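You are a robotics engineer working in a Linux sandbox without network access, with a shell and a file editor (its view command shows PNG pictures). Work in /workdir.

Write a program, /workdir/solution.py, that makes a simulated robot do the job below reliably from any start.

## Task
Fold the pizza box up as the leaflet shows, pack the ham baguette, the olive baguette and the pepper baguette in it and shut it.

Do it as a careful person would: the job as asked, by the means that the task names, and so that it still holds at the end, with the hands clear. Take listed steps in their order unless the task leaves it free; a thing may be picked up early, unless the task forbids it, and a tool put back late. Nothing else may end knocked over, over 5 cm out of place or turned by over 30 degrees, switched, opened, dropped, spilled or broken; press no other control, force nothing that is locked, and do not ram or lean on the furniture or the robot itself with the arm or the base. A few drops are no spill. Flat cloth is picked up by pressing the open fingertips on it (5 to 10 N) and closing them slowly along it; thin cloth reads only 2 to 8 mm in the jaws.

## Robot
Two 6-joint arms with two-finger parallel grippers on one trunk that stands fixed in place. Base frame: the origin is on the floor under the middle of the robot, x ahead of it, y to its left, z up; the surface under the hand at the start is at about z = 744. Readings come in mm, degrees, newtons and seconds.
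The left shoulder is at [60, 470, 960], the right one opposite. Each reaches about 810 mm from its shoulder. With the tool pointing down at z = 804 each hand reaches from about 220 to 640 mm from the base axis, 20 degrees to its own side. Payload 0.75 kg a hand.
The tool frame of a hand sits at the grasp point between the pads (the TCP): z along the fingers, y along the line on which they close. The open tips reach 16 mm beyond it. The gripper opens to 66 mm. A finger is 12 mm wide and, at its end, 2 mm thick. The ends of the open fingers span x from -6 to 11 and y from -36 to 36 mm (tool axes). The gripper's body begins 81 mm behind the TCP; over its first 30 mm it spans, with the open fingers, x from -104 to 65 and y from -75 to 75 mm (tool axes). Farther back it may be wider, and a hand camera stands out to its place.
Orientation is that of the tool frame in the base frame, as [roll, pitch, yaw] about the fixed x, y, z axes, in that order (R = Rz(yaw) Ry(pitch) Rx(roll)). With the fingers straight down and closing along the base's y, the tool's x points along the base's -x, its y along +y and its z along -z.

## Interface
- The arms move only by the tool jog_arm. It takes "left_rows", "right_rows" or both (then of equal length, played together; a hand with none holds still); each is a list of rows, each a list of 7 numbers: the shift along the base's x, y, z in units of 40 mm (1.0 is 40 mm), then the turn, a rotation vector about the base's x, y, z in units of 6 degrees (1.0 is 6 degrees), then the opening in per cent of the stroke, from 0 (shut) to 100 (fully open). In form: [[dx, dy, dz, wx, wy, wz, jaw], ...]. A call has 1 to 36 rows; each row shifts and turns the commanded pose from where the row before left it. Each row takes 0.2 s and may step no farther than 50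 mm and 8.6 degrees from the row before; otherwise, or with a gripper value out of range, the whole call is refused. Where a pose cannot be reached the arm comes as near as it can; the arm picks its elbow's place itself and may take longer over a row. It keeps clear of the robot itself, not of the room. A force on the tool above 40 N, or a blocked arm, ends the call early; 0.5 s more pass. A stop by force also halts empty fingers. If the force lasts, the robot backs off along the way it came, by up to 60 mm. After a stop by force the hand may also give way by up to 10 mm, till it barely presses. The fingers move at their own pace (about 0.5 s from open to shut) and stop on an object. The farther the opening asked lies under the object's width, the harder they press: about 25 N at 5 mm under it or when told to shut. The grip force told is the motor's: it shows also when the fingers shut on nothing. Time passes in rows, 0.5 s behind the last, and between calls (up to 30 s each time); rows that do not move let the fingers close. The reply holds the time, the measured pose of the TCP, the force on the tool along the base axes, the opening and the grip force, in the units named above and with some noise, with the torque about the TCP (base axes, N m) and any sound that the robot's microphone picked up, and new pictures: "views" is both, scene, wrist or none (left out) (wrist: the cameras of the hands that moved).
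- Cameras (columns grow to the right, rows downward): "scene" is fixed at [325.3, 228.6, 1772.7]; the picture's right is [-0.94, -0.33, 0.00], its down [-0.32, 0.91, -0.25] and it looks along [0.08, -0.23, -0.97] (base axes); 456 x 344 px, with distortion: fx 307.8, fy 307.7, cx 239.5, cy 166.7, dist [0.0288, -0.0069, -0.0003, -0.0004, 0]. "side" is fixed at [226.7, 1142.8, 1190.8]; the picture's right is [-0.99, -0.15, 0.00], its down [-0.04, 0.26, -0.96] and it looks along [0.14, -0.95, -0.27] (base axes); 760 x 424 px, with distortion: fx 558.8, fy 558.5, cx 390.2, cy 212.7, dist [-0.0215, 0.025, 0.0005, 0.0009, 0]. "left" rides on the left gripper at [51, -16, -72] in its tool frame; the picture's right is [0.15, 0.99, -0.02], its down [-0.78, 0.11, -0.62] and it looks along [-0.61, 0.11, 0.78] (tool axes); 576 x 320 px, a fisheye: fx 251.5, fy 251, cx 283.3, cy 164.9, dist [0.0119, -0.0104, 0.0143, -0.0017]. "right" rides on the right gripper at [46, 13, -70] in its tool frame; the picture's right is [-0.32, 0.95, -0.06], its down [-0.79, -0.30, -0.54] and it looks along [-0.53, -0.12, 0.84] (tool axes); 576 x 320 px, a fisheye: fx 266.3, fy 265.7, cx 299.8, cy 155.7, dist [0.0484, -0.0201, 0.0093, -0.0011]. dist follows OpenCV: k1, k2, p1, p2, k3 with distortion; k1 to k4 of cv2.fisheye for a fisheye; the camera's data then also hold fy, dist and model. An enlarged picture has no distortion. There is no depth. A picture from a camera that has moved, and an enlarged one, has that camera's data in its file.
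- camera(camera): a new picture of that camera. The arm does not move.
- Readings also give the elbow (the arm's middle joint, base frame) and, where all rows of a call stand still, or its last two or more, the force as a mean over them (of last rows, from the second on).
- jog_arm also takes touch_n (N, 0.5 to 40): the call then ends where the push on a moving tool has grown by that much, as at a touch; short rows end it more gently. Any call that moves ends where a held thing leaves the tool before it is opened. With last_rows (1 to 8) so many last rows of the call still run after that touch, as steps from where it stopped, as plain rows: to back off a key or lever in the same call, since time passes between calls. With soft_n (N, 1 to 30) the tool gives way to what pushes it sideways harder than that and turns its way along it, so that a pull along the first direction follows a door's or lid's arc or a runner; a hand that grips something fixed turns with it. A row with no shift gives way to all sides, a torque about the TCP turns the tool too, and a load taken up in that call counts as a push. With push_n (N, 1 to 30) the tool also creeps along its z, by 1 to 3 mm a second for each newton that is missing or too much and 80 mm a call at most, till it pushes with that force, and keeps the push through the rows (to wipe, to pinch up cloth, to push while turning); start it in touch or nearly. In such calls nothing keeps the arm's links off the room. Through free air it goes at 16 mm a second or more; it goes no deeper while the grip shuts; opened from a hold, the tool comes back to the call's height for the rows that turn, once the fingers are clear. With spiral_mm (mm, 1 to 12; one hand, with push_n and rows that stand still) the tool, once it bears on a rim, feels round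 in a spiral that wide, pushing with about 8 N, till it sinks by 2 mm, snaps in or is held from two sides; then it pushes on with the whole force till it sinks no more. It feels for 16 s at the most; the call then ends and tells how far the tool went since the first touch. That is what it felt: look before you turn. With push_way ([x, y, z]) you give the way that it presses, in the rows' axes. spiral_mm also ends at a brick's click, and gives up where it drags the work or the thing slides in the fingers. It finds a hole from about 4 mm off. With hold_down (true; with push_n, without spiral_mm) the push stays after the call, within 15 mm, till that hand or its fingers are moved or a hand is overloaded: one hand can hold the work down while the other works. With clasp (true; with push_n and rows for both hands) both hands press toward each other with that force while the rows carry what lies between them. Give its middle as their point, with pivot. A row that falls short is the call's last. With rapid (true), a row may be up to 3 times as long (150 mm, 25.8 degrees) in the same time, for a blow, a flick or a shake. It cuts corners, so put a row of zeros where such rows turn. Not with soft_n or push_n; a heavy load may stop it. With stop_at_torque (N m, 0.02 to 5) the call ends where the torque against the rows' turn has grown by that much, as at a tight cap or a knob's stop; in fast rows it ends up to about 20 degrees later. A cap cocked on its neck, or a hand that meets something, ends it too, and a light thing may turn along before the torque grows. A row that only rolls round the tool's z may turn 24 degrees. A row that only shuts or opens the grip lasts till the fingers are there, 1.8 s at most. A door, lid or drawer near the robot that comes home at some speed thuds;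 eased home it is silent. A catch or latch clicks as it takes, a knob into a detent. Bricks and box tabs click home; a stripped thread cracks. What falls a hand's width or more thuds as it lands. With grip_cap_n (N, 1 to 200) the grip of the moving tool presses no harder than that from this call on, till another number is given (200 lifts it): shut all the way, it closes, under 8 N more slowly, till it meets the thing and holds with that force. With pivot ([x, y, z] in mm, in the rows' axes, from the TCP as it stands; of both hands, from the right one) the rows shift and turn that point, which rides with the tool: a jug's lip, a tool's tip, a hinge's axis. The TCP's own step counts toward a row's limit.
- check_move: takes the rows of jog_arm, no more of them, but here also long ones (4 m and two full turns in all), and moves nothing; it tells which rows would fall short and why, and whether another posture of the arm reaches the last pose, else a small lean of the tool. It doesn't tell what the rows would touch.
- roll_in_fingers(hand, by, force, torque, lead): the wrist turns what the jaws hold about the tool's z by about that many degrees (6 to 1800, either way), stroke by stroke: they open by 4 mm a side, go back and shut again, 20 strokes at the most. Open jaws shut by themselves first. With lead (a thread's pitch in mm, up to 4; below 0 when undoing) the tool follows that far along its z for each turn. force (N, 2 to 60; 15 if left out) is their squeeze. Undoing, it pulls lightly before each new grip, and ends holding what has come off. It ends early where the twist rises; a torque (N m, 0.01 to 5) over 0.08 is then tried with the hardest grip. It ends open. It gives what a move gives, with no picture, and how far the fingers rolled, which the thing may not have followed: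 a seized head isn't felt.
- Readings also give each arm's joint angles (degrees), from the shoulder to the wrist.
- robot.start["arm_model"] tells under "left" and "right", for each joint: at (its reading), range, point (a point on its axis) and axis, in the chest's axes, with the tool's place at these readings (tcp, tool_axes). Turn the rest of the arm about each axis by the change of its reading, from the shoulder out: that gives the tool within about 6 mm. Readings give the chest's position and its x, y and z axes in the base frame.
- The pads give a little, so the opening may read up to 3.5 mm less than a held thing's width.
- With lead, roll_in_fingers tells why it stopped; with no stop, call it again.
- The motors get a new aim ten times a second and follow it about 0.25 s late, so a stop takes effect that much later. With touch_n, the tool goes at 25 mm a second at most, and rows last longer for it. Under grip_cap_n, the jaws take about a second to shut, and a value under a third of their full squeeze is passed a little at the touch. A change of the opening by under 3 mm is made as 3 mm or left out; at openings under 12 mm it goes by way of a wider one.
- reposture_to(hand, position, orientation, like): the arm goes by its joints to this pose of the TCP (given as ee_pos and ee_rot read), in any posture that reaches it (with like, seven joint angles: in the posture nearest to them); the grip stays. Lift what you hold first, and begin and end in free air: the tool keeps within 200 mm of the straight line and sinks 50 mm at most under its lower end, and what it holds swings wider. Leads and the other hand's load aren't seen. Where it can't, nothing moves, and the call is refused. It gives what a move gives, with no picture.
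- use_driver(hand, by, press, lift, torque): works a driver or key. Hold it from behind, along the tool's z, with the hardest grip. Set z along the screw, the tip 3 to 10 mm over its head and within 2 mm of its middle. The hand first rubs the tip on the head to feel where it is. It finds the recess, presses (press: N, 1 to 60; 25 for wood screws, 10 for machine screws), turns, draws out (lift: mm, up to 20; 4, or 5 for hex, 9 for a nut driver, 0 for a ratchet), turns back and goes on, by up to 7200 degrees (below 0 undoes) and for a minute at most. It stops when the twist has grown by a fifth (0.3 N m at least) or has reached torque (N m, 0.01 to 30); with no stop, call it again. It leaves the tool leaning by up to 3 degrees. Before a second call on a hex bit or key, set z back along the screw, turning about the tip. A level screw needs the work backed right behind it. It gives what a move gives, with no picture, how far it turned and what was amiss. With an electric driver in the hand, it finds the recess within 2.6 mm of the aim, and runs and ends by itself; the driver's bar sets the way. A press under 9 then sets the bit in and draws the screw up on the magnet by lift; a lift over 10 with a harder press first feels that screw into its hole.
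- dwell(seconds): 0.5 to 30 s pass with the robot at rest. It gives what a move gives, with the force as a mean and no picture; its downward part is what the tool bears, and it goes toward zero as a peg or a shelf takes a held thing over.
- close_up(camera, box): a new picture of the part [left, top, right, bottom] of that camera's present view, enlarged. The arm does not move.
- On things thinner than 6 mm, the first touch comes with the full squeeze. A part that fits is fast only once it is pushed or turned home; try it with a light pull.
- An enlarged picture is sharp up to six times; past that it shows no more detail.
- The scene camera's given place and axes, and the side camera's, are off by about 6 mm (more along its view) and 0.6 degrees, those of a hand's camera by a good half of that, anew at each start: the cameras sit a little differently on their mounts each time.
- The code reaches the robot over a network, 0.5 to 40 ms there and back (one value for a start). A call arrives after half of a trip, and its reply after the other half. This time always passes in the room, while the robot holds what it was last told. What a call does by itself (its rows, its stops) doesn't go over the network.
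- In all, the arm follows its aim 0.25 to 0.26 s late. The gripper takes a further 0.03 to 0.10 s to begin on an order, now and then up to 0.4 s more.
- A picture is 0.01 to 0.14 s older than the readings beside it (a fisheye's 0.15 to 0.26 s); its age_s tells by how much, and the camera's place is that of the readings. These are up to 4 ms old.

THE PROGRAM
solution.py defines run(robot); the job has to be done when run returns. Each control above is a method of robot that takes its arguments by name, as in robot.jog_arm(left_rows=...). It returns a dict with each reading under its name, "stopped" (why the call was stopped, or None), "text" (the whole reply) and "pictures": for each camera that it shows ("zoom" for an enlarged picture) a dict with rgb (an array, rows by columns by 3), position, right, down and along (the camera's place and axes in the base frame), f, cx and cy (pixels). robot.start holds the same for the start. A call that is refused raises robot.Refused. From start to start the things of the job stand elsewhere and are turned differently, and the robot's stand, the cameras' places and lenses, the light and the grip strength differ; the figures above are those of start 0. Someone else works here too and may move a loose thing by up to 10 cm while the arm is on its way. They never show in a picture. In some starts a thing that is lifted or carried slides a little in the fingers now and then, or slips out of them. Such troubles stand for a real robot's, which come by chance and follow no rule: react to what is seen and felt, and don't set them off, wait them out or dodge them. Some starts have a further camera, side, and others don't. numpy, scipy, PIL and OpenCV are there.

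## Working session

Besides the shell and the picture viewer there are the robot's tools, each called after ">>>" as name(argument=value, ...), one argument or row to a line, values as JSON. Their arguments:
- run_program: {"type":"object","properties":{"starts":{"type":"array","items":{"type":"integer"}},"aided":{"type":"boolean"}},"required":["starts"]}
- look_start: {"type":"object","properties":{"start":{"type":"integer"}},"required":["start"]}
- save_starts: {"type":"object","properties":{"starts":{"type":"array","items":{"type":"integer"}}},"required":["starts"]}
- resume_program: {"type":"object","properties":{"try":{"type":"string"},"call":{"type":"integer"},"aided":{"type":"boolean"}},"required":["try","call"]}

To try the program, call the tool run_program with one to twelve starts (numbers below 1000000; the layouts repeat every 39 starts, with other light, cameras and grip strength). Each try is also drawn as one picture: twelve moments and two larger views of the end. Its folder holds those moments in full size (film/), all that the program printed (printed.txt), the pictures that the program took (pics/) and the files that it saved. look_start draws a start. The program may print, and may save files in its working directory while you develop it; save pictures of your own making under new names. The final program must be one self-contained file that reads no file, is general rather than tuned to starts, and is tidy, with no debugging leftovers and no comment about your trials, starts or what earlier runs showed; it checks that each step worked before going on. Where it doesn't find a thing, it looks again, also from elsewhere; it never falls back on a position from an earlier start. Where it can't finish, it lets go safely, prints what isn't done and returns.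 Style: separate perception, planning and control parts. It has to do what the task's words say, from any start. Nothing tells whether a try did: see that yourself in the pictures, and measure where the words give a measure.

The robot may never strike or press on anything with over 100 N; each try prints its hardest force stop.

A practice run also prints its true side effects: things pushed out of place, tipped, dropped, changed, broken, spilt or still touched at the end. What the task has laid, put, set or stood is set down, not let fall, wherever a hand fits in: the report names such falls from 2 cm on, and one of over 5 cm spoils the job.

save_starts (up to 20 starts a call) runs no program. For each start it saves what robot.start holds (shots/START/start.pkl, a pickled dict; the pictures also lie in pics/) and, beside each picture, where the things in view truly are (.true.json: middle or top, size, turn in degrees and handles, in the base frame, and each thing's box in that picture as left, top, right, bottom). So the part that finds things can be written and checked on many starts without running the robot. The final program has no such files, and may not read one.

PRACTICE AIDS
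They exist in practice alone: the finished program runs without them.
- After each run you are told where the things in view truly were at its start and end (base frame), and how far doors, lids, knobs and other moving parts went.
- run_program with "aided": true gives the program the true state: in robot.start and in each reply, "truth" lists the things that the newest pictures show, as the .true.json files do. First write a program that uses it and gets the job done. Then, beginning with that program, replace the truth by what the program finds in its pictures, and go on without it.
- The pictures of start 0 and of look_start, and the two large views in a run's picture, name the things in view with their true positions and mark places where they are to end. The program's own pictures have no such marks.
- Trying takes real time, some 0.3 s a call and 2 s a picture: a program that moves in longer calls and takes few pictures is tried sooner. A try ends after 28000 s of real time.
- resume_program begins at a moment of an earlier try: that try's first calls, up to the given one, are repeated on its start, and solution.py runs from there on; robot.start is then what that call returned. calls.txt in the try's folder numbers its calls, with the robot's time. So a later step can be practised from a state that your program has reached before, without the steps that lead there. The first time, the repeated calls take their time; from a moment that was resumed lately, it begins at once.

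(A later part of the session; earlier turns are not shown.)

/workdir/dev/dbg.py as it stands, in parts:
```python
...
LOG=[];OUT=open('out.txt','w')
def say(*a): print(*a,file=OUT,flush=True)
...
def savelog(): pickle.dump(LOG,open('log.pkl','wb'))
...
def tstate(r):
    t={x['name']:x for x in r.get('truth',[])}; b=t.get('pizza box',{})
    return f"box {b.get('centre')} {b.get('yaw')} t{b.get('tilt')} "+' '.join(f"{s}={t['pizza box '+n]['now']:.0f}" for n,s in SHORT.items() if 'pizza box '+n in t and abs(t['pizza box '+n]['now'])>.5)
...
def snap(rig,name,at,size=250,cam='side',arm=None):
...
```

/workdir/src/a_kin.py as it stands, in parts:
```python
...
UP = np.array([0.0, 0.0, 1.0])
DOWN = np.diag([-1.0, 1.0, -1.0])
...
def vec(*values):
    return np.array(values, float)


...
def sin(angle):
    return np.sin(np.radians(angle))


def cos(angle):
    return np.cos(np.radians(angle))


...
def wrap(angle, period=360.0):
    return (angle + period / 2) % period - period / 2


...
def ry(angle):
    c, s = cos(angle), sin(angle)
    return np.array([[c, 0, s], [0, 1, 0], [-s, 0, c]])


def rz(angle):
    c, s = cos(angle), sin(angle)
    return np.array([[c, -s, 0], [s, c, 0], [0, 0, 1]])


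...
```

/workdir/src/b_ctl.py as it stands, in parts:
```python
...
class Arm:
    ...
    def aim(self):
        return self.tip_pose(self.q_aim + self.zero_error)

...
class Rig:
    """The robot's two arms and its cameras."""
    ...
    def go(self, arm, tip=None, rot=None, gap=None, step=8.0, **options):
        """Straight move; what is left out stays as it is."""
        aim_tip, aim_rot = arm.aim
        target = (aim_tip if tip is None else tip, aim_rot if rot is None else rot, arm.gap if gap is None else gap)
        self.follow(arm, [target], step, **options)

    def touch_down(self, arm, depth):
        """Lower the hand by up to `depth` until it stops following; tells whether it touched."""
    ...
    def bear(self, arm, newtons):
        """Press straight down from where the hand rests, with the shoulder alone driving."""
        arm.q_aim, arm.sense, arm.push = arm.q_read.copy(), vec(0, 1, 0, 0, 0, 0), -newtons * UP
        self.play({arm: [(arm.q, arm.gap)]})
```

View /tmp/m.png

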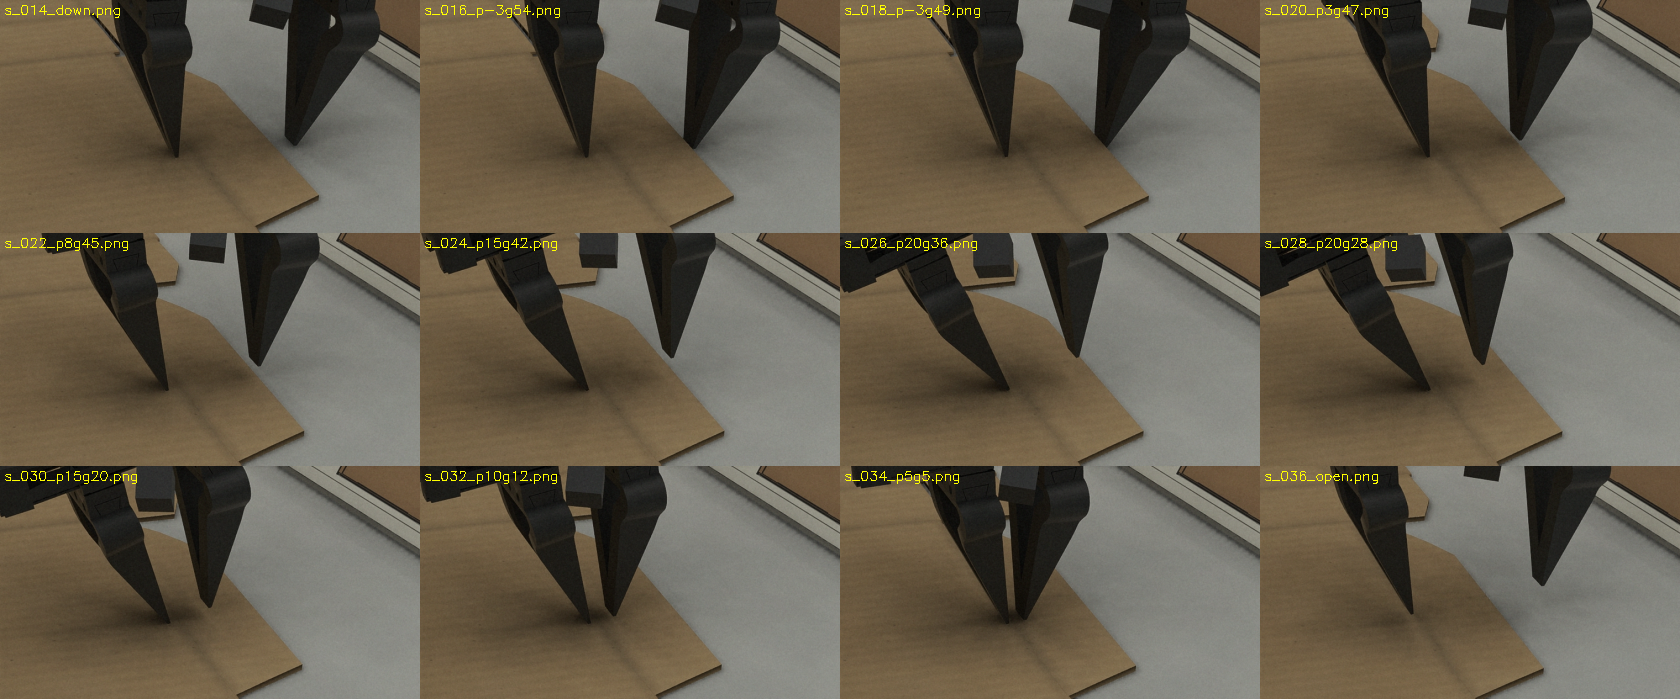

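```bash
cd /workdir; cat > dev/e2.py <<'E'
def run(robot):
    rig=Rig(robot); L,R=rig.left,rig.right
    R.zero_error=vec(1.97,.5,-.3,-5.24,-.8,4.6); L.zero_error=vec(-1.33,.25,-.5,4.6,.73,-.8)
    o=vec(404,-52,731.1); B=rz(3.4); W=lambda x,y,z:o+B@vec(x,y,z)
    try:
        for p in([380,-200,900],[300,-330,850],[450,-300,900],[400,-250,820]):
            rig.go(R,vec(*p),rz(60)@DOWN,66,step=30,free=True)
        A=64
        def pose(phi,g,z=3.2):
            return W(A+g/2*cos(phi),-250,z+g/2*sin(phi)),B@ry(-phi)@rz(90)@DOWN,g
        at=W(95,-250,20)
        rig.go(R,*pose(-2.3,66,12),step=10,free=True); say(R.pose[0]-R.aim[0])
        say(rig.touch_down(R,15),B.T@(R.pose[0]-o)); d=R.pose[0]-pose(-2.3,66)[0]; o+=d; say(d)
        rig.bear(R,7); snap(rig,'down',at,200,arm=R)
        for phi,g in((-2.3,62),(-2.3,58),(-2.3,54),(-1,50),(3,46),(8,46),(15,42),(20,36),(20,28),(15,20),(10,12),(5,5)):
            rig.go(R,*pose(phi,g),step=2); snap(rig,f'p{phi}g{g}',at,200,arm=R); say(rig.last['right_gripper_force'] if 'right_gripper_force' in rig.last else LOG[-2]['right_gripper_force'])
        R.push[:]=0
        rig.go(R,W(A+25,-250,10),gap=66); snap(rig,'open',at,200,arm=R)
    finally: savelog()
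E
./mk dev/e2.py
```

```text
(no output)
```

>>> run_program(
  starts=[12],
  aided=true,
)

```text
start 12: the program ran to its end; ended at 33 s after 39 calls; force stops 0; side effects: none; picture: runs/008_start12/film.png
truly, at the start (base frame, mm): pizza box middle [404.0, -52.0, 733.0], turned -177.0 degrees; ham baguette middle [377.0, 336.0, 745.0], turned 61.0 degrees; pizza box inside top [404.0, -53.0, 734.0], turned -177.0 degrees; olive baguette middle [536.0, 302.0, 745.0], turned -81.0 degrees; pepper baguette middle [449.0, 300.0, 745.0], turned -126.0 degrees; pizza box right side middle [289.0, -58.0, 733.0], turned to 0.0 degrees (shut 90.0, open 0.0); pizza box right front ear middle [281.0, 64.0, 733.0], turned to -0.0 degrees (shut 90.0, open 0.0); pizza box right back ear middle [296.0, -178.0, 733.0], turned to 0.0 degrees (shut 90.0, open 0.0); baking tray middle [466.0, 314.0, 737.0], turned 85.0 degrees; pizza box front wall middle [397.0, 69.0, 733.0], turned to -0.0 degrees (shut 90.0, open 0.0); pizza box back wall middle [411.0, -172.0, 733.0], turned to -0.0 degrees (shut 90.0, open 0.0); pizza box wall top middle [395.0, 96.0, 733.0], turned to -0.0 degrees (shut 90.0, open 0.0); pizza box inner wall middle [394.0, 123.0, 733.0], turned to 0.0 degrees (shut 90.0, open 0.0); pizza box left side middle [519.0, -45.0, 733.0], turned to 0.0 degrees (shut 90.0, open 0.0); pizza box right lid wing middle [313.0, -297.0, 733.0], turned to 0.0 degrees (shut 90.0, open 0.0); pizza box left front ear middle [512.0, 78.0, 733.0], turned to -0.0 degrees (shut 90.0, open 0.0)
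truly, at the end (base frame, mm): pizza box middle [392.0, -48.0, 733.0], turned 180.0 degrees; ham baguette middle [377.0, 336.0, 745.0], turned 61.0 degrees; pizza box inside top [392.0, -50.0, 734.0], turned 180.0 degrees; olive baguette middle [536.0, 302.0, 745.0], turned -81.0 degrees; pepper baguette middle [449.0, 300.0, 745.0], turned -126.0 degrees; pizza box left lid wing middle [496.0, -288.0, 733.0], turned to 1.4 degrees (shut 90.0, open 0.0); pizza box lid middle [390.0, -285.0, 733.0], turned to 0.0 degrees (shut 90.0, open 0.0); pizza box left back ear middle [506.0, -169.0, 733.0], turned to 0.0 degrees (shut 90.0, open 0.0); pizza box lid flap middle [390.0, -396.0, 733.0], turned to 0.0 degrees (shut 90.0, open 0.0); pizza box back wall middle [391.0, -169.0, 733.0], turned to -0.0 degrees (shut 90.0, open 0.0); pizza box right lid wing middle [285.0, -287.0, 733.0], turned to 0.0 degrees (shut 90.0, open 0.0); pizza box left side middle [507.0, -49.0, 733.0], turned to 0.0 degrees (shut 90.0, open 0.0); pizza box right back ear middle [276.0, -168.0, 733.0], turned to 0.0 degrees (shut 90.0, open 0.0); baking tray middle [466.0, 314.0, 737.0], turned 85.0 degrees; leaflet middle [703.0, -77.0, 864.0], turned -78.0 degrees; pizza box inner wall middle [393.0, 127.0, 733.0], turned to 0.0 degrees (shut 90.0, open 0.0)
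truly, parts that move: pizza box right side turns from 90 (shut) to 0 (open) degrees: 0 at the start, 0 to 0 on the way, 0 at the end; pizza box right front ear turns from 90 (shut) to 0 (open) degrees: -0 at the start, -0 to -0 on the way, -0 at the end; pizza box right back ear turns from 90 (shut) to 0 (open) degrees: 0 at the start, 0 to 0 on the way, 0 at the end; pizza box front wall turns from 90 (shut) to 0 (open) degrees: -0 at the start, -0 to -0 on the way, -0 at the end; pizza box back wall turns from 90 (shut) to 0 (open) degrees: -0 at the start, -0 to -0 on the way, -0 at the end; pizza box wall top turns from 90 (shut) to 0 (open) degrees: -0 at the start, -0 to -0 on the way, -0 at the end; pizza box inner wall turns from 90 (shut) to 0 (open) degrees: 0 at the start, 0 to 0 on the way, 0 at the end; pizza box left side turns from 90 (shut) to 0 (open) degrees: 0 at the start, 0 to 0 on the way, 0 at the end
```

```bash
cd /workdir; ./last 5 380
```

```text
runs/008_start12
[ 0.5 -2.5 0.7]
True [ 98.6 -251.2 -0.5]
[ 1.7 -1.1 -2.4]
13 down box [404, -51, 733] -177 t0 | err [-0. -0. -0.1] F [-11.6 -4.4 10.7] w 66.0
15 p-2.3g62 box [405, -51, 733] -177 t0 | err [ 1.2 -0. -0.1] F [14.5 4.8 -1.7] w 62.7
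2.4
17 p-2.3g58 box [403, -51, 733] -177 t0 Lw=1 | err [ 1.5 -0.4 0.1] F [12.3 3.6 -2.6] w 58.1
2.0
19 p-2.3g54 box [401, -51, 733] -178 t0 | err [ 1.7 -0.5 0.1] F [16.1 4.3 -2.5] w 54.1
0.0
21 p-1g50 box [399, -50, 733] -178 t0 Lw=2 | err [ 1.4 -0.9 0. ] F [15.6 4.8 -1.5] w 51.5
1.9
23 p3g46 box [398, -50, 733] -179 t0 Lw=1 | err [ 0.8 -0.8 0.2] F [13.5 4. -1.8] w 47.5
0.0
25 p8g46 box [397, -50, 733] -179 t0 Lw=1 | err [ 1. -0.6 0.3] F [13.5 3.2 -1.3] w 47.5
0.0
27 p15g42 box [398, -50, 733] -178 t0 Lw=1 | err [ 0.6 -0.5 0.5] F [13.2 3.4 -2.3] w 40.9
0.1
29 p20g36 box [398, -50, 733] -178 t0 Lw=1 | err [ 1.6 -0.4 1. ] F [12.8 4.5 -2.4] w 37.6
0.0
31 p20g28 box [398, -50, 733] -178 t0 Lw=1 | err [ 1.9 -0.6 0.8] F [13.1 3.9 -2.7] w 28.1
0.0
33 p15g20 box [398, -50, 733] -178 t0 Lw=1 | err [1.5 0.5 0.3] F [-8.4 -2.6 10. ] w 19.1
0.1
35 p10g12 box [398, -50, 733] -178 t0 Lw=1 | err [2.8 0.4 0.3] F [-7.8 -2.6 8.1] w 11.6
0.1
37 p5g5 box [396, -50, 733] -179 t0 Lw=1 | err [ 2.1 -0.2 0.5] F [-8.2 -3.4 8.2] w 9.9
0.0
39 open box [392, -48, 733] 180 t0 Lw=1 | err [-0.4 0.5 0.2] F [-12.1 -4.7 2.5] w 65.3
```

View /tmp/m.png

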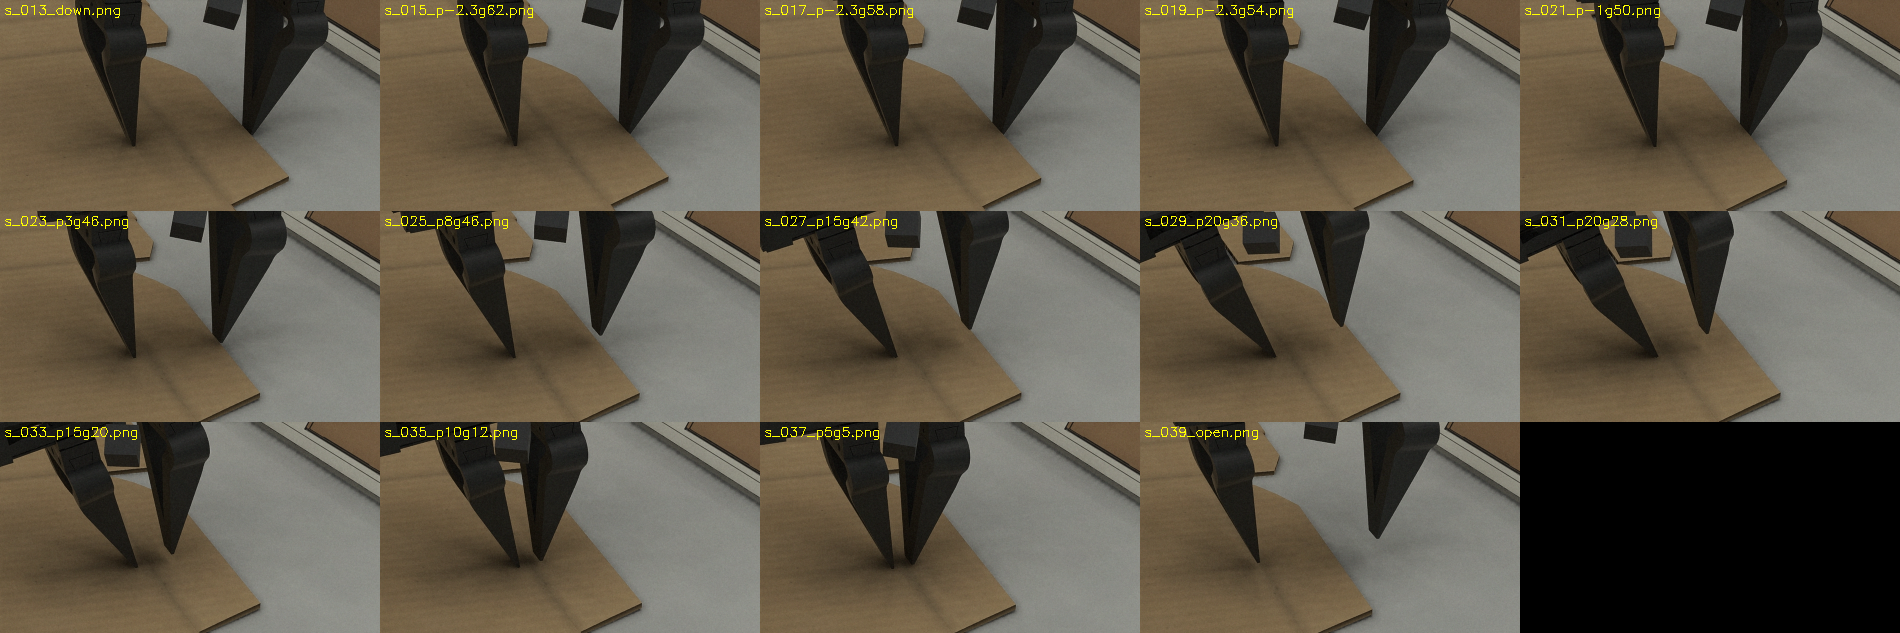

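```bash
cd /workdir; cat >> dev/dbg.py <<'E'
def tbox(rig):
    t={x['name']:x for x in rig.last['truth']}; b=t['pizza box']; c=np.array(b['centre'][:2]); yaw=wrap(b['yaw']-180)
    return vec(*c,b['foot_top_z'][0]),yaw
def tell(rig,name,arm):
    say(len(LOG),name,tstate(rig.last),'| err',arm.pose[0]-arm.aim[0],'w',arm.width,rig.last.get(arm.name+'_gripper_force'))
E
cat > dev/e2.py <<'E'
def run(robot):
    rig=Rig(robot); L,R=rig.left,rig.right
    R.zero_error=vec(1.97,.5,-.3,-5.24,-.8,4.6); L.zero_error=vec(-1.33,.25,-.5,4.6,.73,-.8)
    try:
        for p in([380,-200,900],[300,-330,850],[450,-300,900],[400,-250,820]):
            rig.go(R,vec(*p),rz(60)@DOWN,66,step=30,free=True)
        for phi0,N,cap in((-1.5,10,4),(-1.5,15,7),(-1,20,10)):
            o,yaw=tbox(rig); B=rz(yaw); W=lambda x,y,z:o+B@vec(x,y,z)
            at=W(95,-250,20)
            rig.go(R,W(103,-250,10),B@ry(-phi0)@rz(90)@DOWN,66,step=10,free=True)
            say(rig.touch_down(R,15),B.T@(R.pose[0]-o),R.pose[1][2,1]*57.3)
            rig.bear(R,N); snap(rig,'down',at,200,arm=R)
            rig.go(R,gap=40,step=100,grip_cap_n=cap); snap(rig,'shut',at,200,arm=R); tell(rig,'',R)
            p,Rt=R.aim; A=p+Rt[:,1]*R.width/2
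            for d in(1,2,3,4,6,9,12,16,20):
                T=B@ry(-d)@B.T; rig.go(R,A+T@(p-A),T@Rt,step=1); tell(rig,d,R)
                if d in(3,9,20): snap(rig,f'd{d}',at,200,arm=R)
            R.push[:]=0
            rig.go(R,R.aim[0]+10*UP); rig.go(R,gap=66,grip_cap_n=200); snap(rig,'open',at,200,arm=R)
            if 'Lw=' in tstate(rig.last) and float(tstate(rig.last).split('Lw=')[1].split()[0])>10: break
    finally: savelog()
E
./mk dev/e2.py
```

```text
(no output)
```

>>> run_program(
  starts=[12],
  aided=true,
)

```text
start 12: the program ran to its end; ended at 83 s after 82 calls; force stops 0; side effects: none; picture: runs/009_start12/film.png
truly, at the start (base frame, mm): pizza box middle [404.0, -52.0, 733.0], turned -177.0 degrees; ham baguette middle [377.0, 336.0, 745.0], turned 61.0 degrees; pizza box inside top [404.0, -53.0, 734.0], turned -177.0 degrees; olive baguette middle [536.0, 302.0, 745.0], turned -81.0 degrees; pepper baguette middle [449.0, 300.0, 745.0], turned -126.0 degrees; pizza box right side middle [289.0, -58.0, 733.0], turned to 0.0 degrees (shut 90.0, open 0.0); pizza box right front ear middle [281.0, 64.0, 733.0], turned to -0.0 degrees (shut 90.0, open 0.0); pizza box right back ear middle [296.0, -178.0, 733.0], turned to 0.0 degrees (shut 90.0, open 0.0); baking tray middle [466.0, 314.0, 737.0], turned 85.0 degrees; pizza box front wall middle [397.0, 69.0, 733.0], turned to -0.0 degrees (shut 90.0, open 0.0); pizza box back wall middle [411.0, -172.0, 733.0], turned to -0.0 degrees (shut 90.0, open 0.0); pizza box wall top middle [395.0, 96.0, 733.0], turned to -0.0 degrees (shut 90.0, open 0.0); pizza box inner wall middle [394.0, 123.0, 733.0], turned to 0.0 degrees (shut 90.0, open 0.0); pizza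 box left side middle [519.0, -45.0, 733.0], turned to 0.0 degrees (shut 90.0, open 0.0); pizza box right lid wing middle [313.0, -297.0, 733.0], turned to 0.0 degrees (shut 90.0, open 0.0); pizza box left front ear middle [512.0, 78.0, 733.0], turned to -0.0 degrees (shut 90.0, open 0.0)
truly, at the end (base frame, mm): pizza box middle [417.0, -51.0, 733.0], turned -175.0 degrees; ham baguette middle [377.0, 336.0, 745.0], turned 61.0 degrees; pizza box inside top [418.0, -52.0, 734.0], turned -175.0 degrees; olive baguette middle [536.0, 302.0, 745.0], turned -81.0 degrees; pepper baguette middle [449.0, 300.0, 745.0], turned -126.0 degrees; pizza box left lid wing middle [545.0, -279.0, 733.0], turned to 0.8 degrees (shut 90.0, open 0.0); pizza box lid middle [440.0, -286.0, 733.0], turned to 0.0 degrees (shut 90.0, open 0.0); pizza box left back ear middle [544.0, -159.0, 733.0], turned to 0.0 degrees (shut 90.0, open 0.0); pizza box lid flap middle [450.0, -396.0, 733.0], turned to 0.1 degrees (shut 90.0, open 0.0); pizza box back wall middle [429.0, -171.0, 733.0], turned to -0.0 degrees (shut 90.0, open 0.0); pizza box right lid wing middle [335.0, -299.0, 733.0], turned to 0.0 degrees (shut 90.0, open 0.0); pizza box right back ear middle [314.0, -181.0, 733.0], turned to 0.0 degrees (shut 90.0, open 0.0); pizza box left side middle [533.0, -40.0, 733.0], turned to 0.0 degrees (shut 90.0, open 0.0); baking tray middle [466.0, 314.0, 737.0], turned 85.0 degrees; leaflet middle [703.0, -77.0, 864.0], turned -78.0 degrees; pizza box right side middle [302.0, -61.0, 733.0], turned to 0.0 degrees (shut 90.0, open 0.0)
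truly, parts that move: pizza box right side turns from 90 (shut) to 0 (open) degrees: 0 at the start, 0 to 0 on the way, 0 at the end; pizza box right front ear turns from 90 (shut) to 0 (open) degrees: -0 at the start, -0 to -0 on the way, -0 at the end; pizza box right back ear turns from 90 (shut) to 0 (open) degrees: 0 at the start, 0 to 0 on the way, 0 at the end; pizza box front wall turns from 90 (shut) to 0 (open) degrees: -0 at the start, -0 to -0 on the way, -0 at the end; pizza box back wall turns from 90 (shut) to 0 (open) degrees: -0 at the start, -0 to -0 on the way, -0 at the end; pizza box wall top turns from 90 (shut) to 0 (open) degrees: -0 at the start, -0 to -0 on the way, -0 at the end; pizza box inner wall turns from 90 (shut) to 0 (open) degrees: 0 at the start, 0 to 0 on the way, -0 at the end; pizza box left side turns from 90 (shut) to 0 (open) degrees: 0 at the start, 0 to 0 on the way, 0 at the end
```

```bash
cd /workdir; ./last 6 320
```

```text
runs/009_start12
True [ 105.5 -251.8 0.2] 1.2796535816387236
13 down box [404, -51, 733] -177 t0 | err [-0. -0.1 -0.1] F [-2.6 -0.7 12.6] w 66.0
15 shut box [405, -51, 733] -176 t0 | err [-0.9 -0.1 -0.1] F [-13.4 -3.5 13.8] w 56.4
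15 box [405, -51, 733] -176 t0 | err [-0.9 -0.1 -0.1] w 56.4 None
16 1 box [405, -51, 733] -176 t0 Lw=2 | err [-0.6 -0.2 -0. ] w 55.4 3.7
17 2 box [405, -51, 733] -176 t0 Lw=2 | err [-0.9 0.1 0.1] w 55.4 3.4
18 3 box [406, -52, 733] -176 t0 Lw=1 | err [-1.1 0. 0.2] w 44.2 0.1
19 d3 box [406, -52, 733] -176 t0 Lw=1 | err [-1.1 0. 0.2] F [ 5.7 2.3 -1.7] w 44.2
20 4 box [406, -52, 733] -176 t0 Lw=1 | err [-1. -0. -0.3] w 40.9 0.8
21 6 box [406, -52, 733] -176 t0 Lw=1 | err [-1.2 -0. -0.5] w 40.9 0.2
22 9 box [406, -52, 733] -176 t0 Lw=1 | err [-1.2 -0. -0.8] w 40.9 0.0
23 d9 box [406, -52, 733] -176 t0 Lw=1 | err [-1.2 -0. -0.8] F [12.9 4.7 0. ] w 40.9
24 12 box [406, -52, 733] -176 t0 Lw=1 | err [-1. 0.1 -1.4] w 40.9 0.2
25 16 box [406, -52, 733] -176 t0 Lw=1 | err [-0.8 0.1 -1.5] w 40.9 0.0
26 20 box [406, -52, 733] -176 t0 Lw=1 | err [-0.9 0. -2.1] w 40.6 0.1
27 d20 box [406, -52, 733] -176 t0 Lw=1 | err [-0.9 0. -2.1] F [12.1 5.2 -1.6] w 40.6
30 open box [406, -52, 733] -176 t0 Lw=1 | err [-0.8 1.4 0.1] F [12.4 4.9 -6.7] w 66.0
True [ 105.6 -249.9 0. ] 1.3415217278844385
39 down box [407, -51, 733] -176 t0 Lw=1 | err [ 0.3 0. -0.2] F [-10.7 -5. 17.4] w 65.7
41 shut box [408, -51, 733] -176 t0 Lw=1 | err [-2.8 0. -0.6] F [-8.7 -3. 22.6] w 56.4
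41 box [408, -51, 733] -176 t0 Lw=1 | err [-2.8 0. -0.6] w 56.4 None
42 1 box [408, -51, 733] -176 t0 Lw=3 | err [-2.9 0.2 -0.4] w 56.4 8.3
43 2 box [408, -51, 733] -176 t0 Lw=5 | err [-2.8 0.2 -0.2] w 56.4 8.3
44 3 box [408, -51, 733] -176 t0 Lw=6 | err [-2.7 0.1 -0.3] w 56.1 7.6
45 d3 box [408, -51, 733] -176 t0 Lw=6 | err [-2.7 0.1 -0.3] F [9.8 3.6 8.2] w 56.1
46 4 box [408, -51, 733] -176 t0 Lw=8 | err [-2.7 0.1 -0.1] w 56.1 7.8
47 6 box [408, -51, 733] -176 t0 Lw=9 | err [-2.6 0. -0.2] w 56.1 7.8
48 9 box [412, -51, 733] -175 t0 | err [-1.8 0.9 -0.8] w 41.6 0.2
49 d9 box [412, -51, 733] -175 t0 | err [-1.8 0.9 -0.8] F [9.2 2.8 4.7] w 41.6
50 12 box [412, -51, 733] -175 t0 | err [-1.6 0.8 -1.1] w 41.6 0.3
51 16 box [412, -51, 733] -175 t0 | err [-1.7 1. -1.6] w 41.2 0.0
52 20 box [412, -51, 733] -175 t0 | err [-1.5 1. -2. ] w 41.2 0.0
53 d20 box [412, -51, 733] -175 t0 | err [-1.5 1. -2. ] F [9.8 3.3 3.6] w 41.2
56 open box [412, -51, 733] -175 t0 | err [-1. 0.8 -1.1] F [ 9.3 4.2 -6.6] w 65.3
True [ 105.5 -249.5 0.5] 0.8955076284175817
65 down box [412, -51, 733] -175 t0 | err [ 0.2 0. -0.2] F [-11.7 -4.4 21.1] w 65.3
67 shut box [413, -51, 733] -175 t0 | err [-3.5 0.2 -1.2] F [-11.9 -4. 28.5] w 54.5
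67 box [413, -51, 733] -175 t0 | err [-3.5 0.2 -1.2] w 54.5 None
68 1 box [413, -51, 733] -175 t0 Lw=2 | err [-3.7 0.2 -1. ] w 54.5 8.7
69 2 box [413, -51, 733] -175 t0 Lw=3 | err [-3.6 0.2 -0.9] w 54.5 8.4
70 3 box [413, -51, 733] -175 t0 Lw=5 | err [-3.7 0.1 -0.6] w 54.1 7.9
71 d3 box [413, -51, 733] -175 t0 Lw=5 | err [-3.7 0.1 -0.6] F [3.3 0. 9.9] w 54.1
72 4 box [413, -51, 733] -175 t0 Lw=5 | err [-3.7 0.2 -0.9] w 54.1 7.8
73 6 box [417, -51, 733] -175 t0 Lw=1 | err [-3.2 0.8 -0.9] w 40.6 1.3
74 9 box [417, -51, 733] -175 t0 Lw=1 | err [-2.8 0.9 -1.2] w 40.9 2.0
75 d9 box [417, -51, 733] -175 t0 Lw=1 | err [-2.8 0.9 -1.2] F [7.9 2.4 9.5] w 40.9
76 12 box [417, -51, 733] -175 t0 Lw=1 | err [-2.8 0.6 -1.4] w 40.6 0.4
77 16 box [417, -51, 733] -175 t0 Lw=1 | err [-2.7 0.7 -1.8] w 40.3 0.1
78 20 box [417, -51, 733] -175 t0 Lw=1 | err [-2.7 0.7 -2.4] w 40.3 0.1
79 d20 box [417, -51, 733] -175 t0 Lw=1 | err [-2.7 0.7 -2.4] F [7.6 2.9 8.9] w 40.3
82 open box [417, -51, 733] -175 t0 Lw=1 | err [-1.3 1.7 -1. ] F [ 6.9 3.2 -7.3] w 66.0
```

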